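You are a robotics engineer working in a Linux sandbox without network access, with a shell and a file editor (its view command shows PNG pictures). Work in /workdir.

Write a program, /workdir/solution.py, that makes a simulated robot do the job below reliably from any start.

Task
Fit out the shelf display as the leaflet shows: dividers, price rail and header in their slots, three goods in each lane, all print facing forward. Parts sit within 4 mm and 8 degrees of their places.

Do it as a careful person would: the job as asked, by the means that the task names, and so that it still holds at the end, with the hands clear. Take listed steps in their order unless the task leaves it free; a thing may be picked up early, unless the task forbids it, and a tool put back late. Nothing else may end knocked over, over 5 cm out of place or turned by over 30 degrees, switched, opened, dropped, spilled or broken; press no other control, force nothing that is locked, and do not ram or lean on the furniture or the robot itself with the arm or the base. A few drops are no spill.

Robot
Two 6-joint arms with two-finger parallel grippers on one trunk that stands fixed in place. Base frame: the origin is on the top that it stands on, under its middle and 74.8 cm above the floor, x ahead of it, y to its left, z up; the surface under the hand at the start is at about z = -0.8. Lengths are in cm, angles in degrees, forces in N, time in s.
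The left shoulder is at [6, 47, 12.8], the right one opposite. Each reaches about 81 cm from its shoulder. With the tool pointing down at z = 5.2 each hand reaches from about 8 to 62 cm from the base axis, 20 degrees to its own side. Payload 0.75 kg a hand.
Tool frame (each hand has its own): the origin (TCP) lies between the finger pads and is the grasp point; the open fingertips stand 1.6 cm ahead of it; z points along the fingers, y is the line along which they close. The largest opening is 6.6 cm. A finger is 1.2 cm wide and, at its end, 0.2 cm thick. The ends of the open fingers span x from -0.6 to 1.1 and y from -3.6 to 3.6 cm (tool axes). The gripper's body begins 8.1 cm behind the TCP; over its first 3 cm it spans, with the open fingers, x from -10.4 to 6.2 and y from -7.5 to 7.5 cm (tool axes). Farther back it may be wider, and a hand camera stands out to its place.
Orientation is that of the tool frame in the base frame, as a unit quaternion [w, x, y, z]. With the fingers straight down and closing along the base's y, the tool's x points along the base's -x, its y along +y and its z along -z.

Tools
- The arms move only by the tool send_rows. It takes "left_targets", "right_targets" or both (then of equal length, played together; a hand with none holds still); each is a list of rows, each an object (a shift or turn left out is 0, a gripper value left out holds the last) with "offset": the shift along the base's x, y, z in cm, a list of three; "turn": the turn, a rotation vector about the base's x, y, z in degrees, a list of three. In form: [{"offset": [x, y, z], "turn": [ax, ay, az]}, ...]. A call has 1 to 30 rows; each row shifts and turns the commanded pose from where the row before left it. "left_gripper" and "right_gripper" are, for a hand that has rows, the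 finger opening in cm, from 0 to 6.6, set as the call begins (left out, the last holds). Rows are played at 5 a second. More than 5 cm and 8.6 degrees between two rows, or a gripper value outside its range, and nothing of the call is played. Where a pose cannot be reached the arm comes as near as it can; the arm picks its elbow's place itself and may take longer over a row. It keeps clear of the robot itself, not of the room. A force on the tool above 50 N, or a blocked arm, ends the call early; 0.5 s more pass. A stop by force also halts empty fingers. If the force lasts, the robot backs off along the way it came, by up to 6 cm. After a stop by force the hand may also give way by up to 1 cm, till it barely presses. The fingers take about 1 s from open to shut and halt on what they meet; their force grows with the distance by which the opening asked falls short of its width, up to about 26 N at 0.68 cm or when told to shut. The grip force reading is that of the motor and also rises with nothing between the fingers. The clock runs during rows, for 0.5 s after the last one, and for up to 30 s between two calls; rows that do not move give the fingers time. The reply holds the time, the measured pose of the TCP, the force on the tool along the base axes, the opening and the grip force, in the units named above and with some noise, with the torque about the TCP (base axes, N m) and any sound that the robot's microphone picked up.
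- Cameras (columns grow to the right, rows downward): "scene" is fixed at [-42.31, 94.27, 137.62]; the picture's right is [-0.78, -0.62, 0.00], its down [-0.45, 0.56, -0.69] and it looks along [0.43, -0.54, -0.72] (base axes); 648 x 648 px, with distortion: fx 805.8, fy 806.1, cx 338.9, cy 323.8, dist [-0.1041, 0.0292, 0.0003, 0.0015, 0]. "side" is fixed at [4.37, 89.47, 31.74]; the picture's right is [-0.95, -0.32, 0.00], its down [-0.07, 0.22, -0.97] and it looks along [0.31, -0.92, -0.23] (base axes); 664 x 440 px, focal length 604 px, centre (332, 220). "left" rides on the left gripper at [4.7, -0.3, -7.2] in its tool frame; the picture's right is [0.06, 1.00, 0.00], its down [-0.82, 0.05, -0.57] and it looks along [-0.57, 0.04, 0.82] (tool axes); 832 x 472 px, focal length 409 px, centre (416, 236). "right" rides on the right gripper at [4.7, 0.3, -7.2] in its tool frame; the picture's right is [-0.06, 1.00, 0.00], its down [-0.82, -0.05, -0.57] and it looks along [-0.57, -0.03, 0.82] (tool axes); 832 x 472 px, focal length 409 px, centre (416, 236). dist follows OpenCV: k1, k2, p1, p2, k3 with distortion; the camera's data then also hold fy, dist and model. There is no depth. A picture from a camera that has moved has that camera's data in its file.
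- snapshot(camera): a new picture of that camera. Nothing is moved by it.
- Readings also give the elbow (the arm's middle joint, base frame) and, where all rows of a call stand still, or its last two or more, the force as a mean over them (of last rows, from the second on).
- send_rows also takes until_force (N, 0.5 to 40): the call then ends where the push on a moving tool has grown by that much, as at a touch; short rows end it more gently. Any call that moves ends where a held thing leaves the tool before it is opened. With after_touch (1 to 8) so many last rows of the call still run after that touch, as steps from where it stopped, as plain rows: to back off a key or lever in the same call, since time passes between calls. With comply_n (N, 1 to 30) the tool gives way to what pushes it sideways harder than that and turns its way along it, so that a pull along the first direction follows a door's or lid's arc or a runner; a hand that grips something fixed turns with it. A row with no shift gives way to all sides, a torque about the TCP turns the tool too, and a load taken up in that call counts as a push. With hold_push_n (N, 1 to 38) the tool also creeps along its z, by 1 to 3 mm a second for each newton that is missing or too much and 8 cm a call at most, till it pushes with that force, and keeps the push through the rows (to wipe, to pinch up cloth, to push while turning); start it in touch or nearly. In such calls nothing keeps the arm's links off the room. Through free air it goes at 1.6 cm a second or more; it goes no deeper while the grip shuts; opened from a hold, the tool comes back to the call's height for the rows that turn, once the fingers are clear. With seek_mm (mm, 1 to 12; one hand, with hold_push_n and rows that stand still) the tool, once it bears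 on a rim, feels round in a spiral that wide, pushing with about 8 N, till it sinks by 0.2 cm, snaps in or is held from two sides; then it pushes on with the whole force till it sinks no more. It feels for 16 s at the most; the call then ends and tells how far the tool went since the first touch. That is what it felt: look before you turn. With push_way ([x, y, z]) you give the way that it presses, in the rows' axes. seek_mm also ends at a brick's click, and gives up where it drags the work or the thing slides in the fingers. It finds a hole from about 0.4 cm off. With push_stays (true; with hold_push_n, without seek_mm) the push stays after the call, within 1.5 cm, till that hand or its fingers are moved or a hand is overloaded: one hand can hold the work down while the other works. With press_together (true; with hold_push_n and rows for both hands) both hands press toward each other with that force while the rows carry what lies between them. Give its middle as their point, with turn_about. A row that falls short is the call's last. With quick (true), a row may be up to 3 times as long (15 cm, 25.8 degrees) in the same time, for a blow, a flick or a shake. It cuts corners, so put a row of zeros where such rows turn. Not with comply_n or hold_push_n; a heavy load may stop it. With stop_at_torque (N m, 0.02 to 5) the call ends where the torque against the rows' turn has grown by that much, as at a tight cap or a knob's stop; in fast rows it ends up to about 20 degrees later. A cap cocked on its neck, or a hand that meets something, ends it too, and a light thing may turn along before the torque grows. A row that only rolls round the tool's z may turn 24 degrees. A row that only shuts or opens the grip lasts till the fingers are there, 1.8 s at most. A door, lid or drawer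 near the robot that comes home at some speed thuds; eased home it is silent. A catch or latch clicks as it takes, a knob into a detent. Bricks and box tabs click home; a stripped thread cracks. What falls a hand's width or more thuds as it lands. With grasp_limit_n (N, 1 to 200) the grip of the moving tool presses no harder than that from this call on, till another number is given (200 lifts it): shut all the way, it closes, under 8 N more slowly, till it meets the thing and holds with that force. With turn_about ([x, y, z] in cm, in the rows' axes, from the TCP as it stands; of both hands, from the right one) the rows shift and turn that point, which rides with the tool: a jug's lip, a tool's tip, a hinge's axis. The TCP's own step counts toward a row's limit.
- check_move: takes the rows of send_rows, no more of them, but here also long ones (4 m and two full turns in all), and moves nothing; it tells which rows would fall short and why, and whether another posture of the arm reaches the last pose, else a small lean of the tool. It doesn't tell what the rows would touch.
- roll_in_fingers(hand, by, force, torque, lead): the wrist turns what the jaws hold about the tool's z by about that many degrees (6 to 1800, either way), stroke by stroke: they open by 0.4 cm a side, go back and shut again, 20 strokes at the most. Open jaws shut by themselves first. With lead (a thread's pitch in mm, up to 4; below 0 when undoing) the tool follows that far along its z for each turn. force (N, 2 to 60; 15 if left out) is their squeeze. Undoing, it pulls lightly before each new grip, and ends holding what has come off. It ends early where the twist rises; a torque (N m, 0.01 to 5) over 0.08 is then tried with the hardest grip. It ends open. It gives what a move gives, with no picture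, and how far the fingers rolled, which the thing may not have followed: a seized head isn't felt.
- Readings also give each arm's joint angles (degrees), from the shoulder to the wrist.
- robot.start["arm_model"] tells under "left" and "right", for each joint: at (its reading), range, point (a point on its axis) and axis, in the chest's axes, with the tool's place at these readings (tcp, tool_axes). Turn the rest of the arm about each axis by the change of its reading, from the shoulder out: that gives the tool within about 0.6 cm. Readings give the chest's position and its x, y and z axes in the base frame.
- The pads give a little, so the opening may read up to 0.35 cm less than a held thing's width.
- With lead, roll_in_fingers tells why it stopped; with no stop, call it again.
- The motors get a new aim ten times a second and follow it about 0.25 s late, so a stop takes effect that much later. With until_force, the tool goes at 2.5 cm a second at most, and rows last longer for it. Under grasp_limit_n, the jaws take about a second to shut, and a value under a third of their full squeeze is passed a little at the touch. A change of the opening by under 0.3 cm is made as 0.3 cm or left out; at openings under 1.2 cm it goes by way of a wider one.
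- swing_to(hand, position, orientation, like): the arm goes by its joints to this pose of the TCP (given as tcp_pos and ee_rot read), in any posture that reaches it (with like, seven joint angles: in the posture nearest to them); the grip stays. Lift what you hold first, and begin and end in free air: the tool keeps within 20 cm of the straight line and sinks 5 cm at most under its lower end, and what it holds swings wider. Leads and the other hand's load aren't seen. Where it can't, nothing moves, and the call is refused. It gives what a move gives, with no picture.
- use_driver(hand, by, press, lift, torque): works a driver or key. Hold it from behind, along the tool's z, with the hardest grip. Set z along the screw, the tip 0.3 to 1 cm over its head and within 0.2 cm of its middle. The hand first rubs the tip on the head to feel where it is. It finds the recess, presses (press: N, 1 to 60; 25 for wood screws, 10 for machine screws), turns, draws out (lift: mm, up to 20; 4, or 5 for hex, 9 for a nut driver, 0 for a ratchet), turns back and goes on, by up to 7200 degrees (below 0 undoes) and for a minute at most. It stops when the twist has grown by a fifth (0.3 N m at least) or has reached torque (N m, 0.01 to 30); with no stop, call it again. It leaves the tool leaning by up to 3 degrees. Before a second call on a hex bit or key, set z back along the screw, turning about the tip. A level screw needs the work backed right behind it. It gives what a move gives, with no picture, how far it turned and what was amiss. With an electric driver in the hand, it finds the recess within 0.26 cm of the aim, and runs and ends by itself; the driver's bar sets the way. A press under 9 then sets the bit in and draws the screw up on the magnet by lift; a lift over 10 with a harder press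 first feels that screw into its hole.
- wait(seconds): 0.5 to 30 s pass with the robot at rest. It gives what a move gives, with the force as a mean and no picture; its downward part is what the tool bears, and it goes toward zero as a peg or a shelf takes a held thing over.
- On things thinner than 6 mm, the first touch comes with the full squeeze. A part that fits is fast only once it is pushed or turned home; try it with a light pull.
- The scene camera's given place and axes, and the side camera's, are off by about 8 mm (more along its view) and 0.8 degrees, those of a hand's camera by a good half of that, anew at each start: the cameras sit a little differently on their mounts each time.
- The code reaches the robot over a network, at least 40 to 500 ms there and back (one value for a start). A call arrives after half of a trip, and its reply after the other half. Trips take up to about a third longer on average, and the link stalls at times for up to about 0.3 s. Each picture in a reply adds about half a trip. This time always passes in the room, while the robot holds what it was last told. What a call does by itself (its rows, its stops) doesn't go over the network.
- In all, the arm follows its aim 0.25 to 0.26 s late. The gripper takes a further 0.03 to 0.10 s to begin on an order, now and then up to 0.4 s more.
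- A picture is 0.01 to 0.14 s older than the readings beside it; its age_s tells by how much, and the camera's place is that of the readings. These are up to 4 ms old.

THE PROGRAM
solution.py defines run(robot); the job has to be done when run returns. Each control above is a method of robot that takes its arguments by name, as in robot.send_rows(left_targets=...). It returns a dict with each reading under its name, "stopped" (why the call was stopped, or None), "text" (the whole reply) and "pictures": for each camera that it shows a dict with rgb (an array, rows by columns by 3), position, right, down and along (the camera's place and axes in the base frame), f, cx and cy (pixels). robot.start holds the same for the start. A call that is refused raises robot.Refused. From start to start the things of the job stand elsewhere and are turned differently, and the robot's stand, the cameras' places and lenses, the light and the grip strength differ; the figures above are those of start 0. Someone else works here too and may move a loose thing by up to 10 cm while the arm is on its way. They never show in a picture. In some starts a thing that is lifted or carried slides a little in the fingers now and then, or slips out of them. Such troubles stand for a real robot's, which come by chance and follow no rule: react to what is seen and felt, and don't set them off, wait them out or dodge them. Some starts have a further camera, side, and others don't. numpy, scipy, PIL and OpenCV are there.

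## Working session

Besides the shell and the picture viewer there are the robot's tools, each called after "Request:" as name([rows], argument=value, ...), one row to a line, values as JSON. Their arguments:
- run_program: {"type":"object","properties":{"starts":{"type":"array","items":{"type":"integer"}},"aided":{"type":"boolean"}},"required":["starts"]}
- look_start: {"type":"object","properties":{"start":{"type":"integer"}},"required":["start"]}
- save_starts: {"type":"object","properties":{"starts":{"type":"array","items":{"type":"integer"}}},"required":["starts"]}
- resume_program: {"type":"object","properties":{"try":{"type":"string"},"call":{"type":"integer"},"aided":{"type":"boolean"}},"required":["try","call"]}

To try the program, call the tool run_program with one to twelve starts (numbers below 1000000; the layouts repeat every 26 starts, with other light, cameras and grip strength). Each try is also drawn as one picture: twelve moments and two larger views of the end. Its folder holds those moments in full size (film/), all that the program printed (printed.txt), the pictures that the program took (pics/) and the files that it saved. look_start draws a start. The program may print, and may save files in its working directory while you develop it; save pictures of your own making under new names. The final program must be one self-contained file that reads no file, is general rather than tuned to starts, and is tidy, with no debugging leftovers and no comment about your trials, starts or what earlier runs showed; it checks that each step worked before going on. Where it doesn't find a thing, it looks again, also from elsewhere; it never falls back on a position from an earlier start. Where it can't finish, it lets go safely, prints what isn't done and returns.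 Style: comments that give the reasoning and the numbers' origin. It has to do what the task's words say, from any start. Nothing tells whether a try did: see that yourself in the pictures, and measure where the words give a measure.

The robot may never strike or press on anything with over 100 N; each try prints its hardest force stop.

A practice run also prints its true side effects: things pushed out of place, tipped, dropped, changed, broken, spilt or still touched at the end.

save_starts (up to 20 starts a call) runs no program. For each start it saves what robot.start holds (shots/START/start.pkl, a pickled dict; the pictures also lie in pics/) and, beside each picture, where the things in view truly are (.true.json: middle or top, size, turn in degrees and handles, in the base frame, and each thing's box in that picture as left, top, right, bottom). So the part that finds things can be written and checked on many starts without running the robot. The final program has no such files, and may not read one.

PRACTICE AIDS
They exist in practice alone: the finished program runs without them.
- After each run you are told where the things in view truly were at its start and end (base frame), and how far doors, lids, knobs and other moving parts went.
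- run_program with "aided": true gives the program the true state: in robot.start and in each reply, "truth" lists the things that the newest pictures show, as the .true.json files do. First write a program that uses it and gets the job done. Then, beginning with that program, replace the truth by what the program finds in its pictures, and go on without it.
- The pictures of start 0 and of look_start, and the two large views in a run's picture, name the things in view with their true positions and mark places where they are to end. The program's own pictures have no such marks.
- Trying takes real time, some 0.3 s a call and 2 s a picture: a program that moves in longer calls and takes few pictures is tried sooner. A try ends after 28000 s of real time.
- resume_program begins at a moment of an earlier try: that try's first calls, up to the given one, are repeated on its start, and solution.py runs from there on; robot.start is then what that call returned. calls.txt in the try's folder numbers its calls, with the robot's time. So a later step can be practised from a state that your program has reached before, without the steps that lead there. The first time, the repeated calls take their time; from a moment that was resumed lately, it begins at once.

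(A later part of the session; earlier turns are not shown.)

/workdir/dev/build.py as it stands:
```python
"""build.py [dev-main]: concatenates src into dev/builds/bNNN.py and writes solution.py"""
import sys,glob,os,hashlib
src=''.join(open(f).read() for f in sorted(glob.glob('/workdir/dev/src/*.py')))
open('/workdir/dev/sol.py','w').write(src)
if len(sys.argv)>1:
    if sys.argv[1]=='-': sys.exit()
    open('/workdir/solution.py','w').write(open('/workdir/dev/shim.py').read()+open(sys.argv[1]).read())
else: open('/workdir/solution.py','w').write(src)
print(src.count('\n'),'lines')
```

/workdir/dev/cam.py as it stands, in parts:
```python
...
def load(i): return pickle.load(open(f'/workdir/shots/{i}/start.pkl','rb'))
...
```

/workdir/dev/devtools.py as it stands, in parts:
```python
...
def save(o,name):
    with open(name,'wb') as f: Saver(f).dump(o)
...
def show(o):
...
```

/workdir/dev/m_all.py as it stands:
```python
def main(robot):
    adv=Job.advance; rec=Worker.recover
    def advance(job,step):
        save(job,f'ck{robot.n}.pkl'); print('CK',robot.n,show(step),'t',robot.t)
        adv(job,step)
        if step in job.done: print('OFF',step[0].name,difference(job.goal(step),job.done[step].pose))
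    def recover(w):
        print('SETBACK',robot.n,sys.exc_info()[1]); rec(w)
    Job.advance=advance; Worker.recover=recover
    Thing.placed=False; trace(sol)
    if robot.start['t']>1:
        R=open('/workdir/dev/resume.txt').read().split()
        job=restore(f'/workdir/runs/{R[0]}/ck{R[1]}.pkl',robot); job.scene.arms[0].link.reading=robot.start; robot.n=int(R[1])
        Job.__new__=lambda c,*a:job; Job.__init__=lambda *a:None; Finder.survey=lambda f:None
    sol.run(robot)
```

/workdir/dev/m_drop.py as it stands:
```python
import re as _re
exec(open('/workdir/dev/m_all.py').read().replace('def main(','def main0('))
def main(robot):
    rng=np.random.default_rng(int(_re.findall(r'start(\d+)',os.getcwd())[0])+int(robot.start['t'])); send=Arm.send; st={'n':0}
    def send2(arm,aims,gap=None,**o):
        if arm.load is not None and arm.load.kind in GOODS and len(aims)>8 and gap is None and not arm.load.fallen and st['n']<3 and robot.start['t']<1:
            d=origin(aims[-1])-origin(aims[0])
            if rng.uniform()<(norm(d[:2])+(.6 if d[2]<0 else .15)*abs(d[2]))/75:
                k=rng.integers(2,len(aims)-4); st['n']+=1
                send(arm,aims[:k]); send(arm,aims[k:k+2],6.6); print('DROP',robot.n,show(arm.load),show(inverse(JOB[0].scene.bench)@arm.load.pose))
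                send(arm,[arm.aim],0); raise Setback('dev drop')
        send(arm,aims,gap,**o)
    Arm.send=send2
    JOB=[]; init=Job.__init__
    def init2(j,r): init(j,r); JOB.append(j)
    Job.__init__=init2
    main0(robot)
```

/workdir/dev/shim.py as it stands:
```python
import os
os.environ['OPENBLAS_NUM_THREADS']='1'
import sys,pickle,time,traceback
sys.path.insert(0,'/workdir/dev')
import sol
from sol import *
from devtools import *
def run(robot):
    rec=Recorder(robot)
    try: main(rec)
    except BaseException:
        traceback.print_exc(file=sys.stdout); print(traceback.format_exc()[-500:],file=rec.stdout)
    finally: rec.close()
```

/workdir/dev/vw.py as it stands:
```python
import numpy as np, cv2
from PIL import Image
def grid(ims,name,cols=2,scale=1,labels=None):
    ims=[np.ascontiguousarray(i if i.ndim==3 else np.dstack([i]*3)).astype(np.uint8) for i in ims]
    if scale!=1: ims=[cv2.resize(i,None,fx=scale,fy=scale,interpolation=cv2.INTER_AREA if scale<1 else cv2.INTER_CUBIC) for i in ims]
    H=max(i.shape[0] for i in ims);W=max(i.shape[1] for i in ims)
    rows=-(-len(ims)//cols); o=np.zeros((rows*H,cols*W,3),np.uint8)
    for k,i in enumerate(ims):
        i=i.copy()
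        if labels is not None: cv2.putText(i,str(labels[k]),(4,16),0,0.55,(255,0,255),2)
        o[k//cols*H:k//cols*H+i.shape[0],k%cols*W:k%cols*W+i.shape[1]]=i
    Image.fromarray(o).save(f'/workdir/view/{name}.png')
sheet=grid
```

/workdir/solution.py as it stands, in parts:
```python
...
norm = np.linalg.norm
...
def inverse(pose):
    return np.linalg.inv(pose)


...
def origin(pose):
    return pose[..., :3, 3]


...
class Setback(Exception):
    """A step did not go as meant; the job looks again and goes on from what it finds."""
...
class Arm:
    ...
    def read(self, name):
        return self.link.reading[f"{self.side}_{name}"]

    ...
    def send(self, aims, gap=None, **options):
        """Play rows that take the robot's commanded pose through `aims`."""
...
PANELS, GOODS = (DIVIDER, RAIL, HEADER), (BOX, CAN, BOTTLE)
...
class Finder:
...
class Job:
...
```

```bash
cd /workdir/dev; python3 build.py; md5sum ../solution.py; cat > t57.py <<'E'
"""which things slipped, over all logged runs"""
import pickle,glob,os,collections,numpy as np
C=collections.Counter(); T=collections.Counter(); runs=0; per=collections.Counter()
for d in sorted(glob.glob('/workdir/runs/*')):
    if not os.path.exists(d+'/log.pkl') or not os.path.exists(d+'/out.txt') or 'DROP' in open(d+'/out.txt').read(): continue
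    L=[x for x in pickle.load(open(d+'/log.pkl','rb')) if 'left_finger_gap' in x[3]]
    if len(L)<300: continue
    runs+=1; k=0
    for a,b in zip(L,L[1:]):
        for s in('left','right'):
            g,f=a[3][s+'_finger_gap'],a[3][s+'_grasp_force']
            if f>3 and g>.08 and s+'_targets' in b[2]:
                kind='panel' if g<.5 else 'box' if f<11 else 'can/bottle'
                T[kind]+=np.linalg.norm(np.subtract(a[3][s+'_tcp_pos'],b[3][s+'_tcp_pos']))
                if 'left the tool' in (b[3].get('stopped') or ''):
                    C[kind]+=1; k+=1
                    if kind=='panel': print(d,b[0],g,f)
    per[k]+=1
print(runs,C,{k:round(v/100) for k,v in T.items()},per)
E
python3 t57.py
python3 ju.py <<'E'
117goods_vs_upright_panels 33.4 8.4 2.6 2; 33.7 1.9 2.6 2; 34.0 -4.5 2.6 2; 34.3 -10.8 2.6 2; 26.0 -1.5 1.5 -88; 42.0 -0.9 9.4 -88; 38.5 5.3 7.5 -85; 33.7 5.2 7.5 -87; 28.6 4.8 7.5 -89; 28.8 -1.6 6.5 -86; 33.7 -1.4 6.5 -89; 39.0 -1.0 6.5 -88; 29.3 -7.9 5.5 -87; 34.2 -7.5 5.5 -87; 39.0 -7.2 5.5 -89
E
```

```text
2363 lines
59bd7e894fa084ed63f47b2537d8378d  ../solution.py
/workdir/runs/034_start69 991 0.22 24.8
62 Counter({'can/bottle': 8, 'box': 5, 'panel': 1}) {'box': 147, 'panel': 259, 'can/bottle': 240} Counter({0: 50, 1: 10, 2: 2})
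117goods_vs_upright_panels scale 0.968 places 9 panels 1.0 mm goods [0.5 1.6 1.1 1.5 2.  2.1 1.5 1.5 2.2] dz 0.5@0 turn 2@6
```

```bash
cd /workdir/dev; cp ../solution.py solution_v038.py; rm -rf ../runs/03[6-8]*/pics ../runs/040*/pics; cat > m_pdrop.py <<'E'
import re as _re
exec(open('/workdir/dev/m_all.py').read().replace('def main(','def main0('))
class Enough(BaseException): pass
def main(robot):
    num=int(_re.findall(r'start(\d+)',os.getcwd())[0]); rng=np.random.default_rng(num); send=Arm.send; st={'n':0}; which=(0,1,2,3,4,4)[num%6]
    mode=open('/workdir/dev/pdrop.txt').read().split()
    if 'header' in mode: which=14
    def send2(arm,aims,gap=None,**o):
        if arm.load is not None and arm.load.kind in PANELS and len(aims)>8 and gap is None and not st['n'] and len(JOB[0].done)>=which and 'nodrop' not in mode:
            d=origin(aims[-1])-origin(aims[0])
            if rng.uniform()<(norm(d[:2])+.4*abs(d[2]))/55 or d[2]<-5 and norm(d[:2])<2:
                k=rng.integers(2,len(aims)-4); st['n']+=1; st['at']=len(JOB[0].done)
                send(arm,aims[:k]); send(arm,aims[k:k+2],2.0); print('DROP',robot.n,show(arm.load),show(inverse(JOB[0].scene.bench)@arm.load.pose))
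                send(arm,[arm.aim],0); raise Setback('dev drop')
        send(arm,aims,gap,**o)
    Arm.send=send2
    JOB=[]; nxt=Job.next_step; srch=Finder.search
    def nxt2(j):
        JOB[:]=[j]
        if j.scene.lost: save(j,f'ck{robot.n}.pkl'); print('LOST',robot.n); st.setdefault('at',len(j.done))
        if 'short' in mode and len(j.done)>st.get('at',99): print('RECOVERED',robot.n,file=robot.stdout); raise Enough
        return nxt(j)
    def search(f,*a):
        try: return srch(f,*a)
        finally:
            if f.scene.lost and 'look' in mode: robot.snapshot(camera='scene'); raise Enough
    Job.next_step=nxt2; Finder.search=search
    if 'short' in mode: sol.ROUNDS=14
    try: main0(robot)
    except Enough: pass
E
echo look > pdrop.txt; python3 build.py m_pdrop.py
```

```text
2363 lines
```

Request:
run_program(starts=[0,1,2,3,4,5,6,7,8,9,10,11], aided=true)

```text
start 0: the program ran to its end; ended at 393 s after 135 calls; force stops 0; side effects: none; picture: runs/043_start0/film.png
truly, at the start (base frame, cm): shelf divider middle [27.4, 35.6, 2.8], turned 2.0 degrees; shelf divider middle [27.6, 31.5, 2.8], turned 2.0 degrees; shelf divider middle [27.8, 27.5, 2.8], turned 2.0 degrees; shelf divider middle [27.9, 23.4, 2.8], turned 2.0 degrees; price rail middle [40.2, 30.0, 1.7], turned -88.0 degrees; header board middle [45.1, 30.2, 10.0], turned -88.0 degrees; dish soap bottle middle [27.2, -20.2, 6.4], turned -115.0 degrees; dish soap bottle middle [32.2, -32.2, 6.4], turned 24.0 degrees; dish soap bottle middle [43.3, -13.8, 6.4], turned 9.0 degrees; scouring powder can middle [43.0, -21.8, 5.3], turned -60.0 degrees; scouring powder can middle [43.3, -29.5, 5.3], turned -99.0 degrees; scouring powder can middle [22.7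, -10.4, 5.3], turned -38.0 degrees; soap pad box middle [17.2, -26.7, 4.3], turned 131.0 degrees; soap pad box middle [16.7, 4.7, 4.3], turned -42.0 degrees; soap pad box middle [55.8, -31.1, 4.3], turned 20.0 degrees; leaflet middle [59.5, 1.6, 12.2], turned -90.0 degrees
truly, at the end (base frame, cm): shelf divider middle [27.4, 35.6, 2.8], turned 2.0 degrees; shelf divider middle [27.6, 31.5, 2.8], turned 2.0 degrees; shelf divider middle [27.8, 27.5, 2.8], turned 2.0 degrees; shelf divider middle [23.5, 17.9, -0.6], turned -7.0 degrees; price rail middle [40.2, 30.0, 1.7], turned -88.0 degrees; header board middle [45.1, 30.2, 10.0], turned -88.0 degrees; dish soap bottle middle [27.2, -20.2, 6.4], turned -115.0 degrees; dish soap bottle middle [32.2, -32.2, 6.4], turned 24.0 degrees; dish soap bottle middle [9.6, -12.2, 6.4], turned -12.0 degrees; scouring powder can middle [43.0, -21.8, 5.3], turned -60.0 degrees; scouring powder can middle [43.3, -29.5, 5.3], turned -99.0 degrees; scouring powder can middle [22.7, -10.4, 5.3], turned -38.0 degrees; soap pad box middle [17.2, -26.7, 4.3], turned 131.0 degrees; soap pad box middle [16.7, 4.7, 4.3], turned -42.0 degrees; soap pad box middle [55.8, -31.1, 4.3], turned 20.0 degrees; leaflet middle [59.5, 1.6, 12.2], turned -90.0 degrees

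start 1: the program ran to its end; ended at 424 s after 150 calls; force stops 0; side effects: none; picture: runs/043_start1/film.png
truly, at the start (base frame, cm): shelf divider middle [28.9, 31.4, 2.8], turned 1.0 degrees; shelf divider middle [28.9, 27.6, 2.8], turned 1.0 degrees; shelf divider middle [29.0, 23.8, 2.8], turned 1.0 degrees; shelf divider middle [29.0, 20.0, 2.8], turned 1.0 degrees; price rail middle [41.7, 25.9, 1.8], turned -89.0 degrees; header board middle [46.2, 26.0, 9.5], turned -89.0 degrees; dish soap bottle middle [31.2, -23.0, 6.2], turned -157.0 degrees; dish soap bottle middle [21.8, -47.0, 6.2], turned -27.0 degrees; dish soap bottle middle [46.4, -18.1, 6.2], turned 92.0 degrees; scouring powder can middle [22.4, 4.5, 5.1], turned 48.0 degrees; scouring powder can middle [34.0, -34.1, 5.1], turned -90.0 degrees; scouring powder can middle [53.4, -32.7, 5.1], turned 176.0 degrees; soap pad box middle [29.4, -42.0, 4.2], turned -173.0 degrees; soap pad box middle [17.4, -31.4, 4.2], turned -97.0 degrees; soap pad box middle [42.8, -41.6, 4.2], turned -166.0 degrees; leaflet middle [60.0, -5.8, 12.4], turned -89.0 degrees
truly, at the end (base frame, cm): shelf divider middle [28.9, 31.4, 2.8], turned 1.0 degrees; shelf divider middle [28.9, 27.6, 2.8], turned 1.0 degrees; shelf divider middle [21.8, -3.9, 0.6], turned 8.0 degrees; shelf divider middle [35.0, -12.6, 2.8], turned 1.0 degrees; price rail middle [41.7, 25.9, 1.8], turned -89.0 degrees; header board middle [46.2, 26.0, 9.5], turned -89.0 degrees; dish soap bottle middle [31.2, -23.0, 6.2], turned -157.0 degrees; dish soap bottle middle [21.8, -47.0, 6.2], turned -27.0 degrees; dish soap bottle middle [46.4, -18.1, 6.2], turned 92.0 degrees; scouring powder can middle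 [22.4, 4.5, 5.1], turned 48.0 degrees; scouring powder can middle [34.0, -34.1, 5.1], turned -90.0 degrees; scouring powder can middle [53.4, -32.7, 5.1], turned 176.0 degrees; soap pad box middle [29.4, -42.0, 4.2], turned -173.0 degrees; soap pad box middle [17.4, -31.4, 4.2], turned -97.0 degrees; soap pad box middle [42.8, -41.6, 4.2], turned -166.0 degrees; leaflet middle [60.0, -5.8, 12.4], turned -89.0 degrees

start 2: the program ran to its end; ended at 464 s after 190 calls; force stops 0; side effects: none; picture: runs/043_start2/film.png
truly, at the start (base frame, cm): shelf divider middle [33.5, 27.6, 2.7], turned -1.0 degrees; shelf divider middle [33.4, 23.8, 2.7], turned -1.0 degrees; shelf divider middle [33.3, 20.0, 2.7], turned -1.0 degrees; shelf divider middle [33.3, 16.2, 2.7], turned -1.0 degrees; price rail middle [46.1, 21.6, 1.7], turned -91.0 degrees; header board middle [50.6, 21.6, 9.4], turned -91.0 degrees; dish soap bottle middle [16.5, -5.7, 6.1], turned -24.0 degrees; dish soap bottle middle [40.0, -55.4, 6.1], turned -110.0 degrees; dish soap bottle middle [29.1, -56.2, 6.1], turned -100.0 degrees; scouring powder can middle [39.1, -30.4, 5.0], turned 133.0 degrees; scouring powder can middle [13.6, -21.3, 5.0], turned 179.0 degrees; scouring powder can middle [24.7, -14.7, 5.0], turned 71.0 degrees; soap pad box middle [24.9, -30.7, 4.1], turned -27.0 degrees; soap pad box middle [48.2, -30.6, 4.1], turned 77.0 degrees; soap pad box middle [41.4, -38.2, 4.1], turned -112.0 degrees; leaflet middle [63.3, -10.7, 13.5], turned -91.0 degrees
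truly, at the end (base frame, cm): shelf divider middle [38.2, -16.6, 2.7], turned -1.0 degrees; shelf divider middle [33.4, 23.8, 2.7], turned -1.0 degrees; shelf divider middle [36.3, -5.5, 1.0], turned -10.0 degrees; shelf divider middle [38.3, -10.3, 2.7], turned -1.0 degrees; price rail middle [46.1, 21.6, 1.7], turned -91.0 degrees; header board middle [50.6, 21.6, 9.4], turned -91.0 degrees; dish soap bottle middle [16.5, -5.7, 6.1], turned -24.0 degrees; dish soap bottle middle [40.0, -55.4, 6.1], turned -110.0 degrees; dish soap bottle middle [29.1, -56.2, 6.1], turned -100.0 degrees; scouring powder can middle [39.1, -30.4, 5.0], turned 133.0 degrees; scouring powder can middle [13.6, -21.3, 5.0], turned 179.0 degrees; scouring powder can middle [24.7, -14.7, 5.0], turned 71.0 degrees; soap pad box middle [24.9, -30.7, 4.1], turned -27.0 degrees; soap pad box middle [48.2, -30.6, 4.1], turned 77.0 degrees; soap pad box middle [41.4, -38.2, 4.1], turned -112.0 degrees; leaflet middle [63.3, -10.7, 13.5], turned -91.0 degrees

start 3: the program ran to its end; ended at 649 s after 245 calls; force stops 0; side effects: none; picture: runs/043_start3/film.png
truly, at the start (base frame, cm): shelf divider middle [25.9, 37.6, 3.5], turned 5.0 degrees; shelf divider middle [26.2, 33.5, 3.5], turned 5.0 degrees; shelf divider middle [26.6, 29.4, 3.5], turned 5.0 degrees; shelf divider middle [26.9, 25.2, 3.5], turned 5.0 degrees; price rail middle [38.9, 32.5, 2.3], turned -85.0 degrees; header board middle [43.8, 32.9, 10.8], turned -85.0 degrees; dish soap bottle middle [30.1, -39.7, 7.2], turned 22.0 degrees; dish soap bottle middle [18.6, -32.7, 7.2], turned 168.0 degrees; dish soap bottle middle [25.1, -23.5, 7.2], turned -139.0 degrees; scouring powder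 can middle [12.8, -2.8, 6.0], turned 63.0 degrees; scouring powder can middle [35.0, -18.1, 6.0], turned 138.0 degrees; scouring powder can middle [44.6, -17.6, 6.0], turned 58.0 degrees; soap pad box middle [43.4, -39.8, 5.0], turned -13.0 degrees; soap pad box middle [20.1, -14.4, 5.0], turned 56.0 degrees; soap pad box middle [52.7, -33.8, 5.0], turned -7.0 degrees; leaflet middle [59.5, 2.1, 12.9], turned -85.0 degrees
truly, at the end (base frame, cm): shelf divider middle [32.8, 9.8, 1.6], turned 4.0 degrees; shelf divider middle [34.0, 6.4, 3.5], turned 5.0 degrees; shelf divider middle [34.6, -0.4, 3.5], turned 5.0 degrees; shelf divider middle [35.2, -7.3, 3.5], turned 5.0 degrees; price rail middle [38.9, 32.5, 2.3], turned -85.0 degrees; header board middle [43.8, 32.9, 10.8], turned -85.0 degrees; dish soap bottle middle [30.1, -39.7, 7.2], turned 22.0 degrees; dish soap bottle middle [18.6, -32.7, 7.2], turned 168.0 degrees; dish soap bottle middle [25.1, -23.5, 7.2], turned -139.0 degrees; scouring powder can middle [12.8, -2.8, 6.0], turned 63.0 degrees; scouring powder can middle [35.0, -18.1, 6.0], turned 138.0 degrees; scouring powder can middle [44.6, -17.6, 6.0], turned 58.0 degrees; soap pad box middle [43.4, -39.8, 5.0], turned -13.0 degrees; soap pad box middle [20.1, -14.4, 5.0], turned 56.0 degrees; soap pad box middle [52.7, -33.8, 5.0], turned -7.0 degrees; leaflet middle [59.5, 2.1, 12.9], turned -85.0 degrees

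start 4: the program ran to its end; ended at 703 s after 286 calls; force stops 0; side effects: none; picture: runs/043_start4/film.png
truly, at the start (base frame, cm): shelf divider middle [31.4, 35.5, 3.0], turned 3.0 degrees; shelf divider middle [31.6, 31.4, 3.0], turned 3.0 degrees; shelf divider middle [31.8, 27.4, 3.0], turned 3.0 degrees; shelf divider middle [32.1, 23.3, 3.0], turned 3.0 degrees; price rail middle [44.3, 30.1, 1.9], turned -87.0 degrees; header board middle [49.1, 30.4, 10.1], turned -87.0 degrees; dish soap bottle middle [37.7, -31.8, 6.6], turned -73.0 degrees; dish soap bottle middle [26.8, -31.3, 6.6], turned 154.0 degrees; dish soap bottle middle [45.9, -15.6, 6.6], turned 22.0 degrees; scouring powder can middle [16.1, 7.0, 5.5], turned -178.0 degrees; scouring powder can middle [22.4, -2.6, 5.5], turned -108.0 degrees; scouring powder can middle [46.3, -23.7, 5.5], turned 46.0 degrees; soap pad box middle [17.0, -22.8, 4.4], turned -56.0 degrees; soap pad box middle [33.8, -20.4, 4.4], turned -111.0 degrees; soap pad box middle [58.8, -38.2, 4.4], turned 65.0 degrees; leaflet middle [64.3, 2.1, 13.1], turned -87.0 degrees
truly, at the end (base frame, cm): shelf divider middle [38.3, 10.8, 3.0], turned 3.0 degrees; shelf divider middle [38.8, 4.1, 3.0], turned 3.0 degrees; shelf divider middle [39.1, -2.4, 3.0], turned 3.0 degrees; shelf divider middle [39.5, -9.2, 3.0], turned 3.0 degrees; price rail middle [25.8, 2.0, -0.5], turned -75.0 degrees; header board middle [49.1, 30.4, 10.1], turned -87.0 degrees; dish soap bottle middle [37.7, -31.8, 6.6], turned -73.0 degrees; dish soap bottle middle [26.8, -31.3, 6.6], turned 154.0 degrees; dish soap bottle middle [45.9, -15.6, 6.6], turned 22.0 degrees; scouring powder can middle [16.1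, 7.0, 5.5], turned -178.0 degrees; scouring powder can middle [22.4, -2.6, 5.5], turned -108.0 degrees; scouring powder can middle [46.3, -23.7, 5.5], turned 46.0 degrees; soap pad box middle [17.0, -22.8, 4.4], turned -56.0 degrees; soap pad box middle [33.8, -20.4, 4.4], turned -111.0 degrees; soap pad box middle [58.8, -38.2, 4.4], turned 65.0 degrees; leaflet middle [64.3, 2.1, 13.1], turned -87.0 degrees

start 5: the program ran to its end; ended at 737 s after 293 calls; force stops 0; side effects: none; picture: runs/043_start5/film.png
truly, at the start (base frame, cm): shelf divider middle [26.2, 33.3, 3.5], turned 2.0 degrees; shelf divider middle [26.4, 29.0, 3.5], turned 2.0 degrees; shelf divider middle [26.5, 24.7, 3.5], turned 2.0 degrees; shelf divider middle [26.7, 20.4, 3.5], turned 2.0 degrees; price rail middle [38.9, 27.3, 2.4], turned -88.0 degrees; header board middle [44.0, 27.5, 11.1], turned -88.0 degrees; dish soap bottle middle [58.5, -34.0, 7.4], turned 180.0 degrees; dish soap bottle middle [13.2, -22.6, 7.4], turned 136.0 degrees; dish soap bottle middle [25.2, -47.8, 7.4], turned 8.0 degrees; scouring powder can middle [10.5, -7.5, 6.2], turned -97.0 degrees; scouring powder can middle [20.1, -36.6, 6.2], turned -11.0 degrees; scouring powder can middle [39.7, -31.1, 6.2], turned 77.0 degrees; soap pad box middle [37.5, -21.7, 5.1], turned -77.0 degrees; soap pad box middle [30.6, -36.6, 5.1], turned -124.0 degrees; soap pad box middle [42.1, -42.5, 5.1], turned 77.0 degrees; leaflet middle [58.1, -5.1, 13.5], turned -89.0 degrees
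truly, at the end (base frame, cm): shelf divider middle [32.7, 8.7, 3.5], turned 2.0 degrees; shelf divider middle [32.9, 1.3, 3.5], turned 2.0 degrees; shelf divider middle [33.4, -12.6, 3.5], turned 2.0 degrees; shelf divider middle [33.2, -5.5, 3.5], turned 2.0 degrees; price rail middle [43.6, 11.2, 1.9], turned -71.0 degrees; header board middle [44.1, 27.5, 11.1], turned -88.0 degrees; dish soap bottle middle [58.5, -34.0, 7.4], turned 180.0 degrees; dish soap bottle middle [13.2, -22.6, 7.4], turned 136.0 degrees; dish soap bottle middle [25.2, -47.8, 7.4], turned 8.0 degrees; scouring powder can middle [10.5, -7.5, 6.2], turned -97.0 degrees; scouring powder can middle [20.1, -36.6, 6.2], turned -11.0 degrees; scouring powder can middle [39.7, -31.1, 6.2], turned 77.0 degrees; soap pad box middle [37.5, -21.7, 5.1], turned -77.0 degrees; soap pad box middle [30.6, -36.6, 5.1], turned -124.0 degrees; soap pad box middle [42.1, -42.5, 5.1], turned 77.0 degrees; leaflet middle [58.2, -5.1, 13.5], turned -89.0 degrees

start 6: the program ran to its end; ended at 210 s after 77 calls; force stops 0; side effects: none; picture: runs/043_start6/film.png
truly, at the start (base frame, cm): shelf divider middle [32.0, 27.0, 3.2], turned -5.0 degrees; shelf divider middle [31.6, 22.9, 3.2], turned -5.0 degrees; shelf divider middle [31.3, 18.8, 3.2], turned -5.0 degrees; shelf divider middle [30.9, 14.6, 3.2], turned -5.0 degrees; price rail middle [43.9, 19.8, 2.1], turned -95.0 degrees; header board middle [48.9, 19.4, 10.6], turned -95.0 degrees; dish soap bottle middle [31.7, -42.7, 6.9], turned -51.0 degrees; dish soap bottle middle [23.0, -37.9, 6.9], turned -161.0 degrees; dish soap bottle middle [27.7, -27.9, 6.9], turned 81.0 degrees; scouring powder can middle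 [18.2, -15.2, 5.8], turned 107.0 degrees; scouring powder can middle [30.2, -54.2, 5.8], turned -112.0 degrees; scouring powder can middle [36.3, -34.3, 5.8], turned -54.0 degrees; soap pad box middle [10.6, -27.8, 4.7], turned -88.0 degrees; soap pad box middle [17.3, -56.5, 4.7], turned 62.0 degrees; soap pad box middle [44.8, -52.3, 4.7], turned 11.0 degrees; leaflet middle [55.9, -16.4, 12.0], turned -90.0 degrees
truly, at the end (base frame, cm): shelf divider middle [32.0, 27.0, 3.2], turned -5.0 degrees; shelf divider middle [31.6, 22.9, 3.2], turned -5.0 degrees; shelf divider middle [14.5, 11.0, -0.3], turned -33.0 degrees; shelf divider middle [30.9, 14.6, 3.2], turned -5.0 degrees; price rail middle [43.9, 19.8, 2.1], turned -95.0 degrees; header board middle [48.9, 19.4, 10.6], turned -95.0 degrees; dish soap bottle middle [31.7, -42.7, 6.9], turned -51.0 degrees; dish soap bottle middle [23.0, -37.9, 6.9], turned -161.0 degrees; dish soap bottle middle [27.7, -27.9, 6.9], turned 81.0 degrees; scouring powder can middle [18.2, -15.2, 5.8], turned 107.0 degrees; scouring powder can middle [30.2, -54.2, 5.8], turned -112.0 degrees; scouring powder can middle [36.3, -34.3, 5.8], turned -54.0 degrees; soap pad box middle [10.6, -27.8, 4.7], turned -88.0 degrees; soap pad box middle [17.3, -56.5, 4.7], turned 62.0 degrees; soap pad box middle [44.8, -52.3, 4.7], turned 11.0 degrees; leaflet middle [55.9, -16.4, 12.0], turned -90.0 degrees

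start 7: the program ran to its end; ended at 418 s after 160 calls; force stops 0; side effects: none; picture: runs/043_start7/film.png
truly, at the start (base frame, cm): shelf divider middle [15.0, 32.3, 3.3], turned 14.0 degrees; shelf divider middle [15.9, 28.5, 3.3], turned 14.0 degrees; shelf divider middle [16.9, 24.7, 3.3], turned 14.0 degrees; shelf divider middle [17.8, 20.9, 3.3], turned 14.0 degrees; price rail middle [28.7, 29.7, 2.3], turned -76.0 degrees; header board middle [33.2, 30.9, 10.3], turned -76.0 degrees; dish soap bottle middle [19.8, -11.7, 6.8], turned 95.0 degrees; dish soap bottle middle [10.3, -19.9, 6.8], turned 14.0 degrees; dish soap bottle middle [38.7, -38.6, 6.8], turned 148.0 degrees; scouring powder can middle [53.9, -30.3, 5.8], turned -6.0 degrees; scouring powder can middle [43.2, -29.1, 5.8], turned 169.0 degrees; scouring powder can middle [18.0, -40.2, 5.8], turned -47.0 degrees; soap pad box middle [29.3, -20.6, 4.8], turned 177.0 degrees; soap pad box middle [43.0, -8.1, 4.8], turned 112.0 degrees; soap pad box middle [20.2, -23.9, 4.8], turned 96.0 degrees; red price ticket middle [16.4, 85.1, 2.6], turned -76.0 degrees
truly, at the end (base frame, cm): shelf divider middle [15.0, 32.3, 3.3], turned 14.0 degrees; shelf divider middle [31.2, -9.5, 3.3], turned 14.0 degrees; shelf divider middle [16.9, 24.7, 3.3], turned 14.0 degrees; shelf divider middle [30.9, -2.3, 4.9], turned 13.0 degrees; price rail middle [28.7, 29.7, 2.3], turned -76.0 degrees; header board middle [33.2, 30.9, 10.3], turned -76.0 degrees; dish soap bottle middle [19.8, -11.7, 6.8], turned 95.0 degrees; dish soap bottle middle [10.3, -19.9, 6.8], turned 14.0 degrees; dish soap bottle middle [38.7, -38.6, 6.8], turned 148.0 degrees; scouring powder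 can middle [53.9, -30.3, 5.8], turned -6.0 degrees; scouring powder can middle [43.2, -29.1, 5.8], turned 169.0 degrees; scouring powder can middle [18.0, -40.2, 5.8], turned -47.0 degrees; soap pad box middle [29.3, -20.6, 4.8], turned 177.0 degrees; soap pad box middle [43.0, -8.1, 4.8], turned 112.0 degrees; soap pad box middle [20.2, -23.9, 4.8], turned 96.0 degrees; leaflet middle [54.5, 2.1, 14.2], turned -76.0 degrees

start 8: the program ran to its end; ended at 478 s after 198 calls; force stops 0; side effects: none; picture: runs/043_start8/film.png
truly, at the start (base frame, cm): shelf divider middle [23.0, 34.4, 2.5], turned 11.0 degrees; shelf divider middle [23.7, 30.7, 2.5], turned 11.0 degrees; shelf divider middle [24.4, 27.0, 2.5], turned 11.0 degrees; shelf divider middle [25.2, 23.2, 2.5], turned 11.0 degrees; price rail middle [36.6, 31.2, 1.4], turned -79.0 degrees; header board middle [41.1, 32.1, 9.2], turned -79.0 degrees; dish soap bottle middle [40.4, -16.6, 5.8], turned -95.0 degrees; dish soap bottle middle [48.5, -47.8, 5.8], turned 52.0 degrees; dish soap bottle middle [32.7, -27.6, 5.8], turned 25.0 degrees; scouring powder can middle [11.7, -19.5, 4.8], turned -175.0 degrees; scouring powder can middle [22.7, -19.7, 4.8], turned 168.0 degrees; scouring powder can middle [17.9, -8.6, 4.8], turned 151.0 degrees; soap pad box middle [60.5, -26.1, 3.8], turned -79.0 degrees; soap pad box middle [30.8, -20.2, 3.8], turned -35.0 degrees; soap pad box middle [40.2, -26.2, 3.8], turned 63.0 degrees; leaflet middle [60.1, 3.2, 13.4], turned -79.0 degrees
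truly, at the end (base frame, cm): shelf divider middle [23.0, 34.4, 2.5], turned 11.0 degrees; shelf divider middle [36.7, -7.8, 2.5], turned 11.0 degrees; shelf divider middle [35.9, 15.6, 0.1], turned 13.0 degrees; shelf divider middle [35.6, -1.7, 2.5], turned 11.0 degrees; price rail middle [36.6, 31.2, 1.4], turned -79.0 degrees; header board middle [41.1, 32.1, 9.2], turned -79.0 degrees; dish soap bottle middle [40.4, -16.6, 5.8], turned -95.0 degrees; dish soap bottle middle [48.5, -47.8, 5.8], turned 52.0 degrees; dish soap bottle middle [32.7, -27.6, 5.8], turned 25.0 degrees; scouring powder can middle [11.7, -19.5, 4.8], turned -175.0 degrees; scouring powder can middle [22.7, -19.7, 4.8], turned 168.0 degrees; scouring powder can middle [17.9, -8.6, 4.8], turned 151.0 degrees; soap pad box middle [60.5, -26.1, 3.8], turned -79.0 degrees; soap pad box middle [30.8, -20.2, 3.8], turned -35.0 degrees; soap pad box middle [40.2, -26.2, 3.8], turned 63.0 degrees; leaflet middle [60.1, 3.2, 13.4], turned -79.0 degrees

start 9: the program ran to its end; ended at 612 s after 240 calls; force stops 0; side effects: none; picture: runs/043_start9/film.png
truly, at the start (base frame, cm): shelf divider middle [26.4, 34.6, 3.5], turned 3.0 degrees; shelf divider middle [26.6, 30.5, 3.5], turned 3.0 degrees; shelf divider middle [26.8, 26.5, 3.5], turned 3.0 degrees; shelf divider middle [27.0, 22.4, 3.5], turned 3.0 degrees; price rail middle [39.2, 29.2, 2.4], turned -87.0 degrees; header board middle [44.1, 29.5, 10.6], turned -87.0 degrees; dish soap bottle middle [28.3, -43.7, 7.1], turned -178.0 degrees; dish soap bottle middle [47.3, -31.7, 7.1], turned -159.0 degrees; dish soap bottle middle [17.7, -6.7, 7.1], turned 32.0 degrees; scouring powder can middle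 [21.2, -35.9, 6.0], turned -148.0 degrees; scouring powder can middle [39.6, -36.4, 6.0], turned -163.0 degrees; scouring powder can middle [44.7, -47.8, 6.0], turned -103.0 degrees; soap pad box middle [26.6, -23.8, 4.9], turned 74.0 degrees; soap pad box middle [34.5, -18.1, 4.9], turned 130.0 degrees; soap pad box middle [44.4, -22.4, 4.9], turned -145.0 degrees; leaflet middle [60.5, -3.8, 12.9], turned -88.0 degrees
truly, at the end (base frame, cm): shelf divider middle [32.8, 6.9, 1.6], turned 1.0 degrees; shelf divider middle [33.6, 3.2, 3.5], turned 3.0 degrees; shelf divider middle [34.4, -10.1, 3.5], turned 3.0 degrees; shelf divider middle [34.0, -3.5, 3.5], turned 3.0 degrees; price rail middle [39.2, 29.2, 2.4], turned -87.0 degrees; header board middle [44.1, 29.5, 10.6], turned -87.0 degrees; dish soap bottle middle [28.3, -43.7, 7.1], turned -178.0 degrees; dish soap bottle middle [47.3, -31.7, 7.1], turned -159.0 degrees; dish soap bottle middle [17.7, -6.7, 7.1], turned 32.0 degrees; scouring powder can middle [21.2, -35.9, 6.0], turned -148.0 degrees; scouring powder can middle [39.6, -36.4, 6.0], turned -163.0 degrees; scouring powder can middle [44.7, -47.8, 6.0], turned -103.0 degrees; soap pad box middle [26.6, -23.8, 4.9], turned 74.0 degrees; soap pad box middle [34.5, -18.1, 4.9], turned 130.0 degrees; soap pad box middle [44.4, -22.4, 4.9], turned -145.0 degrees; leaflet middle [60.5, -3.8, 12.9], turned -88.0 degrees

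start 10: the program ran to its end; ended at 686 s after 288 calls; force stops 0; side effects: none; picture: runs/043_start10/film.png
truly, at the start (base frame, cm): shelf divider middle [23.3, 33.5, 3.0], turned 9.0 degrees; shelf divider middle [23.9, 29.7, 3.0], turned 9.0 degrees; shelf divider middle [24.5, 26.0, 3.0], turned 9.0 degrees; shelf divider middle [25.0, 22.2, 3.0], turned 9.0 degrees; price rail middle [36.8, 29.7, 2.0], turned -81.0 degrees; header board middle [41.3, 30.4, 9.7], turned -81.0 degrees; dish soap bottle middle [44.6, -36.5, 6.4], turned 26.0 degrees; dish soap bottle middle [19.9, -9.2, 6.4], turned 48.0 degrees; dish soap bottle middle [33.7, -18.4, 6.4], turned -81.0 degrees; scouring powder can middle [11.1, 0.8, 5.3], turned 79.0 degrees; scouring powder can middle [21.9, -18.2, 5.3], turned -165.0 degrees; scouring powder can middle [48.9, -49.9, 5.3], turned -166.0 degrees; soap pad box middle [33.5, -37.0, 4.4], turned 20.0 degrees; soap pad box middle [54.3, -28.0, 4.4], turned -142.0 degrees; soap pad box middle [42.2, -20.4, 4.4], turned -20.0 degrees; leaflet middle [59.2, 0.8, 13.4], turned -81.0 degrees
truly, at the end (base frame, cm): shelf divider middle [32.5, 9.3, 3.0], turned 9.0 degrees; shelf divider middle [35.4, -9.3, 3.0], turned 9.0 degrees; shelf divider middle [33.4, 3.1, 3.0], turned 8.0 degrees; shelf divider middle [34.4, -3.1, 3.0], turned 9.0 degrees; price rail middle [25.7, -1.0, 3.0], turned -81.0 degrees; header board middle [41.3, 30.4, 9.7], turned -81.0 degrees; dish soap bottle middle [44.6, -36.5, 6.4], turned 26.0 degrees; dish soap bottle middle [19.9, -9.2, 6.4], turned 48.0 degrees; dish soap bottle middle [33.7, -18.4, 6.4], turned -81.0 degrees; scouring powder can middle [11.1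, 0.8, 5.3], turned 79.0 degrees; scouring powder can middle [21.9, -18.2, 5.3], turned -165.0 degrees; scouring powder can middle [48.9, -49.9, 5.3], turned -166.0 degrees; soap pad box middle [33.5, -37.0, 4.4], turned 20.0 degrees; soap pad box middle [54.3, -28.0, 4.4], turned -142.0 degrees; soap pad box middle [42.2, -20.4, 4.4], turned -20.0 degrees; leaflet middle [59.2, 0.8, 13.4], turned -81.0 degrees

start 11: the program ran to its end; ended at 620 s after 270 calls; force stops 0; side effects: none; picture: runs/043_start11/film.png
truly, at the start (base frame, cm): shelf divider middle [19.5, 36.3, 3.4], turned 12.0 degrees; shelf divider middle [20.4, 32.4, 3.4], turned 12.0 degrees; shelf divider middle [21.2, 28.4, 3.4], turned 12.0 degrees; shelf divider middle [22.0, 24.5, 3.4], turned 12.0 degrees; price rail middle [33.1, 33.0, 2.3], turned -78.0 degrees; header board middle [37.8, 34.0, 10.5], turned -78.0 degrees; dish soap bottle middle [34.9, -39.6, 7.0], turned 18.0 degrees; dish soap bottle middle [40.4, -46.0, 7.0], turned -93.0 degrees; dish soap bottle middle [45.3, -25.2, 7.0], turned 33.0 degrees; scouring powder can middle [7.4, -10.9, 5.9], turned 97.0 degrees; scouring powder can middle [24.4, -29.5, 5.9], turned -159.0 degrees; scouring powder can middle [42.7, -13.2, 5.9], turned 38.0 degrees; soap pad box middle [17.8, -3.3, 4.9], turned -151.0 degrees; soap pad box middle [23.2, -19.9, 4.9], turned -97.0 degrees; soap pad box middle [59.9, -28.3, 4.9], turned 124.0 degrees; leaflet middle [56.4, 5.0, 12.8], turned -79.0 degrees
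truly, at the end (base frame, cm): shelf divider middle [30.1, 12.9, 3.4], turned 12.0 degrees; shelf divider middle [34.3, -6.5, 3.4], turned 12.0 degrees; shelf divider middle [31.6, 6.4, 3.4], turned 12.0 degrees; shelf divider middle [33.0, -0.3, 3.4], turned 12.0 degrees; price rail middle [44.4, 6.3, 0.0], turned 102.0 degrees; header board middle [37.8, 34.0, 10.5], turned -78.0 degrees; dish soap bottle middle [34.9, -39.6, 7.0], turned 18.0 degrees; dish soap bottle middle [40.4, -46.0, 7.0], turned -93.0 degrees; dish soap bottle middle [45.3, -25.2, 7.0], turned 33.0 degrees; scouring powder can middle [7.4, -10.9, 5.9], turned 97.0 degrees; scouring powder can middle [24.4, -29.5, 5.9], turned -159.0 degrees; scouring powder can middle [42.7, -13.2, 5.9], turned 38.0 degrees; soap pad box middle [17.8, -3.3, 4.9], turned -151.0 degrees; soap pad box middle [23.2, -19.9, 4.9], turned -97.0 degrees; soap pad box middle [59.9, -28.3, 4.9], turned 124.0 degrees; leaflet middle [56.4, 5.0, 12.8], turned -79.0 degrees
```

```bash
cd /workdir/dev; cp solution_v038.py ../solution.py; md5sum ../solution.py; wc -l ../solution.py; diff -r src src_v038 && echo same; wc -l src/*; ls /workdir; ls /workdir/dev | head -100
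```

```text
59bd7e894fa084ed63f47b2537d8378d  ../solution.py
2363 ../solution.py
same
   155 src/a_geom.py
    81 src/b_solid.py
   291 src/c_arm.py
   141 src/d_view.py
   206 src/e_calib.py
   365 src/f_things.py
    85 src/g_scene.py
   154 src/h_move.py
   253 src/i_find.py
   197 src/j_plan.py
   271 src/k_work.py
   164 src/l_job.py
  2363 total
dev
pics
runs
shots
solution.py
start0
view
__pycache__
aims.py
avg.py
ba.py
base0.py
build.py
calfit.py
calx.py
calx2.py
calx3.py
cam.py
cols.py
devtools.py
dr.py
e1.py
e10.py
e11.py
e12.py
e13.py
e14.py
e15.py
e16.py
e17.py
e18.py
e19.py
e2.py
e20.py
e21.py
e3.py
e4.py
e5.py
e6.py
e7.py
e8.py
e9.py
ed.py
errm.py
ev.py
fing.py
grip.py
gripviews.pkl
h1.txt
h2.txt
harvest.py
jd.py
ju.py
kin.py
lay.py
lg.py
m_a.py
m_all.py
m_b.py
m_cal.py
m_drop.py
m_pdrop.py
m_sign.py
m_sq.py
m_survey.py
m_x.py
o.sh
o1
o2
off.py
ov.py
pdrop.txt
pv.py
rect.py
resume.txt
room.py
rp.py
scan.sh
seg.sh
servo.py
sheet.py
shim.py
sl.py
sol.py
sol022.py
sol025.py
solution_v038.py
src
src_v032
src_v036
src_v038
sv.py
sv2.py
sv3.py
sv4.py
t1.py
t10.py
t11.py
t12.py
t13.py
t14.py
t15.py
t16.py
t17.py
t18.py
t19.py
t2.py
```

```bash
cd /workdir; ls runs | grep -E '^043' ; ls runs/043* | head -40; cat dev/m_pdrop.py; cat dev/rp.py
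```

```text
043_start0
043_start1
043_start10
043_start11
043_start2
043_start3
043_start4
043_start5
043_start6
043_start7
043_start8
043_start9
runs/043_start0:
calls.txt
ck111.pkl
ck116.pkl
ck59.pkl
ck93.pkl
film
film.png
log.pkl
out.txt
own
pics
printed.txt
solution.py

runs/043_start1:
calls.txt
ck102.pkl
ck107.pkl
ck122.pkl
ck127.pkl
ck51.pkl
ck66.pkl
ck82.pkl
film
film.png
log.pkl
out.txt
own
pics
printed.txt
solution.py

runs/043_start10:
calls.txt
ck115.pkl
ck120.pkl
ck135.pkl
ck156.pkl
ck160.pkl
import re as _re
exec(open('/workdir/dev/m_all.py').read().replace('def main(','def main0('))
class Enough(BaseException): pass
def main(robot):
    num=int(_re.findall(r'start(\d+)',os.getcwd())[0]); rng=np.random.default_rng(num); send=Arm.send; st={'n':0}; which=(0,1,2,3,4,4)[num%6]
    mode=open('/workdir/dev/pdrop.txt').read().split()
    if 'header' in mode: which=14
    def send2(arm,aims,gap=None,**o):
        if arm.load is not None and arm.load.kind in PANELS and len(aims)>8 and gap is None and not st['n'] and len(JOB[0].done)>=which and 'nodrop' not in mode:
            d=origin(aims[-1])-origin(aims[0])
            if rng.uniform()<(norm(d[:2])+.4*abs(d[2]))/55 or d[2]<-5 and norm(d[:2])<2:
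                k=rng.integers(2,len(aims)-4); st['n']+=1; st['at']=len(JOB[0].done)
                send(arm,aims[:k]); send(arm,aims[k:k+2],2.0); print('DROP',robot.n,show(arm.load),show(inverse(JOB[0].scene.bench)@arm.load.pose))
                send(arm,[arm.aim],0); raise Setback('dev drop')
        send(arm,aims,gap,**o)
    Arm.send=send2
    JOB=[]; nxt=Job.next_step; srch=Finder.search
    def nxt2(j):
        JOB[:]=[j]
        if j.scene.lost: save(j,f'ck{robot.n}.pkl'); print('LOST',robot.n); st.setdefault('at',len(j.done))
        if 'short' in mode and len(j.done)>st.get('at',99): print('RECOVERED',robot.n,file=robot.stdout); raise Enough
        return nxt(j)
    def search(f,*a):
        try: return srch(f,*a)
        finally:
            if f.scene.lost and 'look' in mode: robot.snapshot(camera='scene'); raise Enough
    Job.next_step=nxt2; Finder.search=search
    if 'short' in mode: sol.ROUNDS=14
    try: main0(robot)
    except Enough: pass
"""Replay helpers: rebuild views and truth of a finished run."""
import sys,pickle,glob,re,os
sys.path.insert(0,'/workdir/dev')
import sol
from sol import *
from devtools import *
from vw import sheet
class Run:
    def __init__(s,run):
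        s.dir=f'/workdir/runs/{run}'; s.log={n:(name,a,r) for n,name,a,r in pickle.load(open(s.dir+'/log.pkl','rb'))}
        s.cks=sorted(int(re.findall(r'ck(\d+)',f)[0]) for f in glob.glob(s.dir+'/ck*.pkl'))
    def job(s,n):
        s.j=restore(f'{s.dir}/ck{max([c for c in s.cks if c<=n] or s.cks[:1])}.pkl'); return s.j
    def reading(s,n):
        while 'left_tcp_pos' not in s.log[n][2]: n-=1
        return s.log[n][2]
    def view(s,n):
        side=s.log[n][1]['camera']; sc=s.j.scene; arm=[a for a in sc.arms if a.side==side][0]; arm.link.reading=s.reading(n)
        f=f'{s.dir}/own/{n:03d}_{side}.png'; rgb=np.ascontiguousarray(cv2.imread(f)[...,::-1]); PATHS[finger(rgb)]=f
        P=arm.read_tool@arm.given_mount
        return View(arm,dict(rgb=rgb,position=origin(P),right=P[:3,0],down=P[:3,1],along=P[:3,2]),arm.gap,sc.other(arm).solids())
    def truth(s,n,kind=None):
        return [t for t in s.log[n][2].get('truth') or [] if kind is None or NAMES.get(t['name'])==kind]
def overlay(v,things,screens=(),crop=False,z=2,reach=.3):
    im=cv2.resize(np.clip(v.rgb*1.2,0,255).astype(np.uint8),None,fx=z,fy=z); allp=[]
    P=lambda q:tuple(((q+.5)*z-.5).round().astype(int).tolist())
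    for t in things:
        pts=place(t.pose,t.kind.shape.outline(origin(inverse(t.pose)@v.pose)/t.scale)[0]*t.scale); pts=v.project(pts[v.sees(pts,screens)]); allp+=list(pts)
        for q in pts: cv2.circle(im,P(q),2,(0,255,255),-1)
    if crop:
        if allp: lo=np.maximum(np.min(allp,0)-35,0).astype(int)*z; hi=(np.max(allp,0)+35).astype(int)*z; im=im[lo[1]:hi[1],lo[0]:hi[0]]
        f=min(1,400/max(im.shape)); im=cv2.resize(im,None,fx=f,fy=f,interpolation=cv2.INTER_AREA)
    return im
def frame(R):
    """truth -> calibrated frame, from what is seated at the end"""
    j=R.job(9999); S=j.scene; P=[];Q=[];W=[]
    for st in STEPS:
        if st not in j.done: continue
        g=j.goal(st); c=place(g,[[0,0,(st[0].bottom+st[0].height)/2*S.scale]])[0]
        for n in sorted(R.log,reverse=True):
            T=[t for t in R.truth(n,st[0].name) if norm(c-t['centre'])<2.2 and t['tilt']<2]
            if T: break
        if T: P.append(c);Q.append(T[0]['centre']);W.append([1,1,1] if st[0] in (DIVIDER,RAIL) else [0,0,1])
    P=np.array(P);Q=np.array(Q); C=shift(*P.mean(0))
    f=lambda x:C@motion(x)@inverse(C)
    return f(least_squares(lambda x:np.r_[((place(f(x),Q)-P)*W).ravel(),x[3:]*.02],np.zeros(6),loss='cauchy',f_scale=.1).x)
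def parse(s):
    x,y,z,h,l=map(float,re.findall(r'-?[\d.]+',s)); return shift(x,y,z)@turn(Z,h)
```

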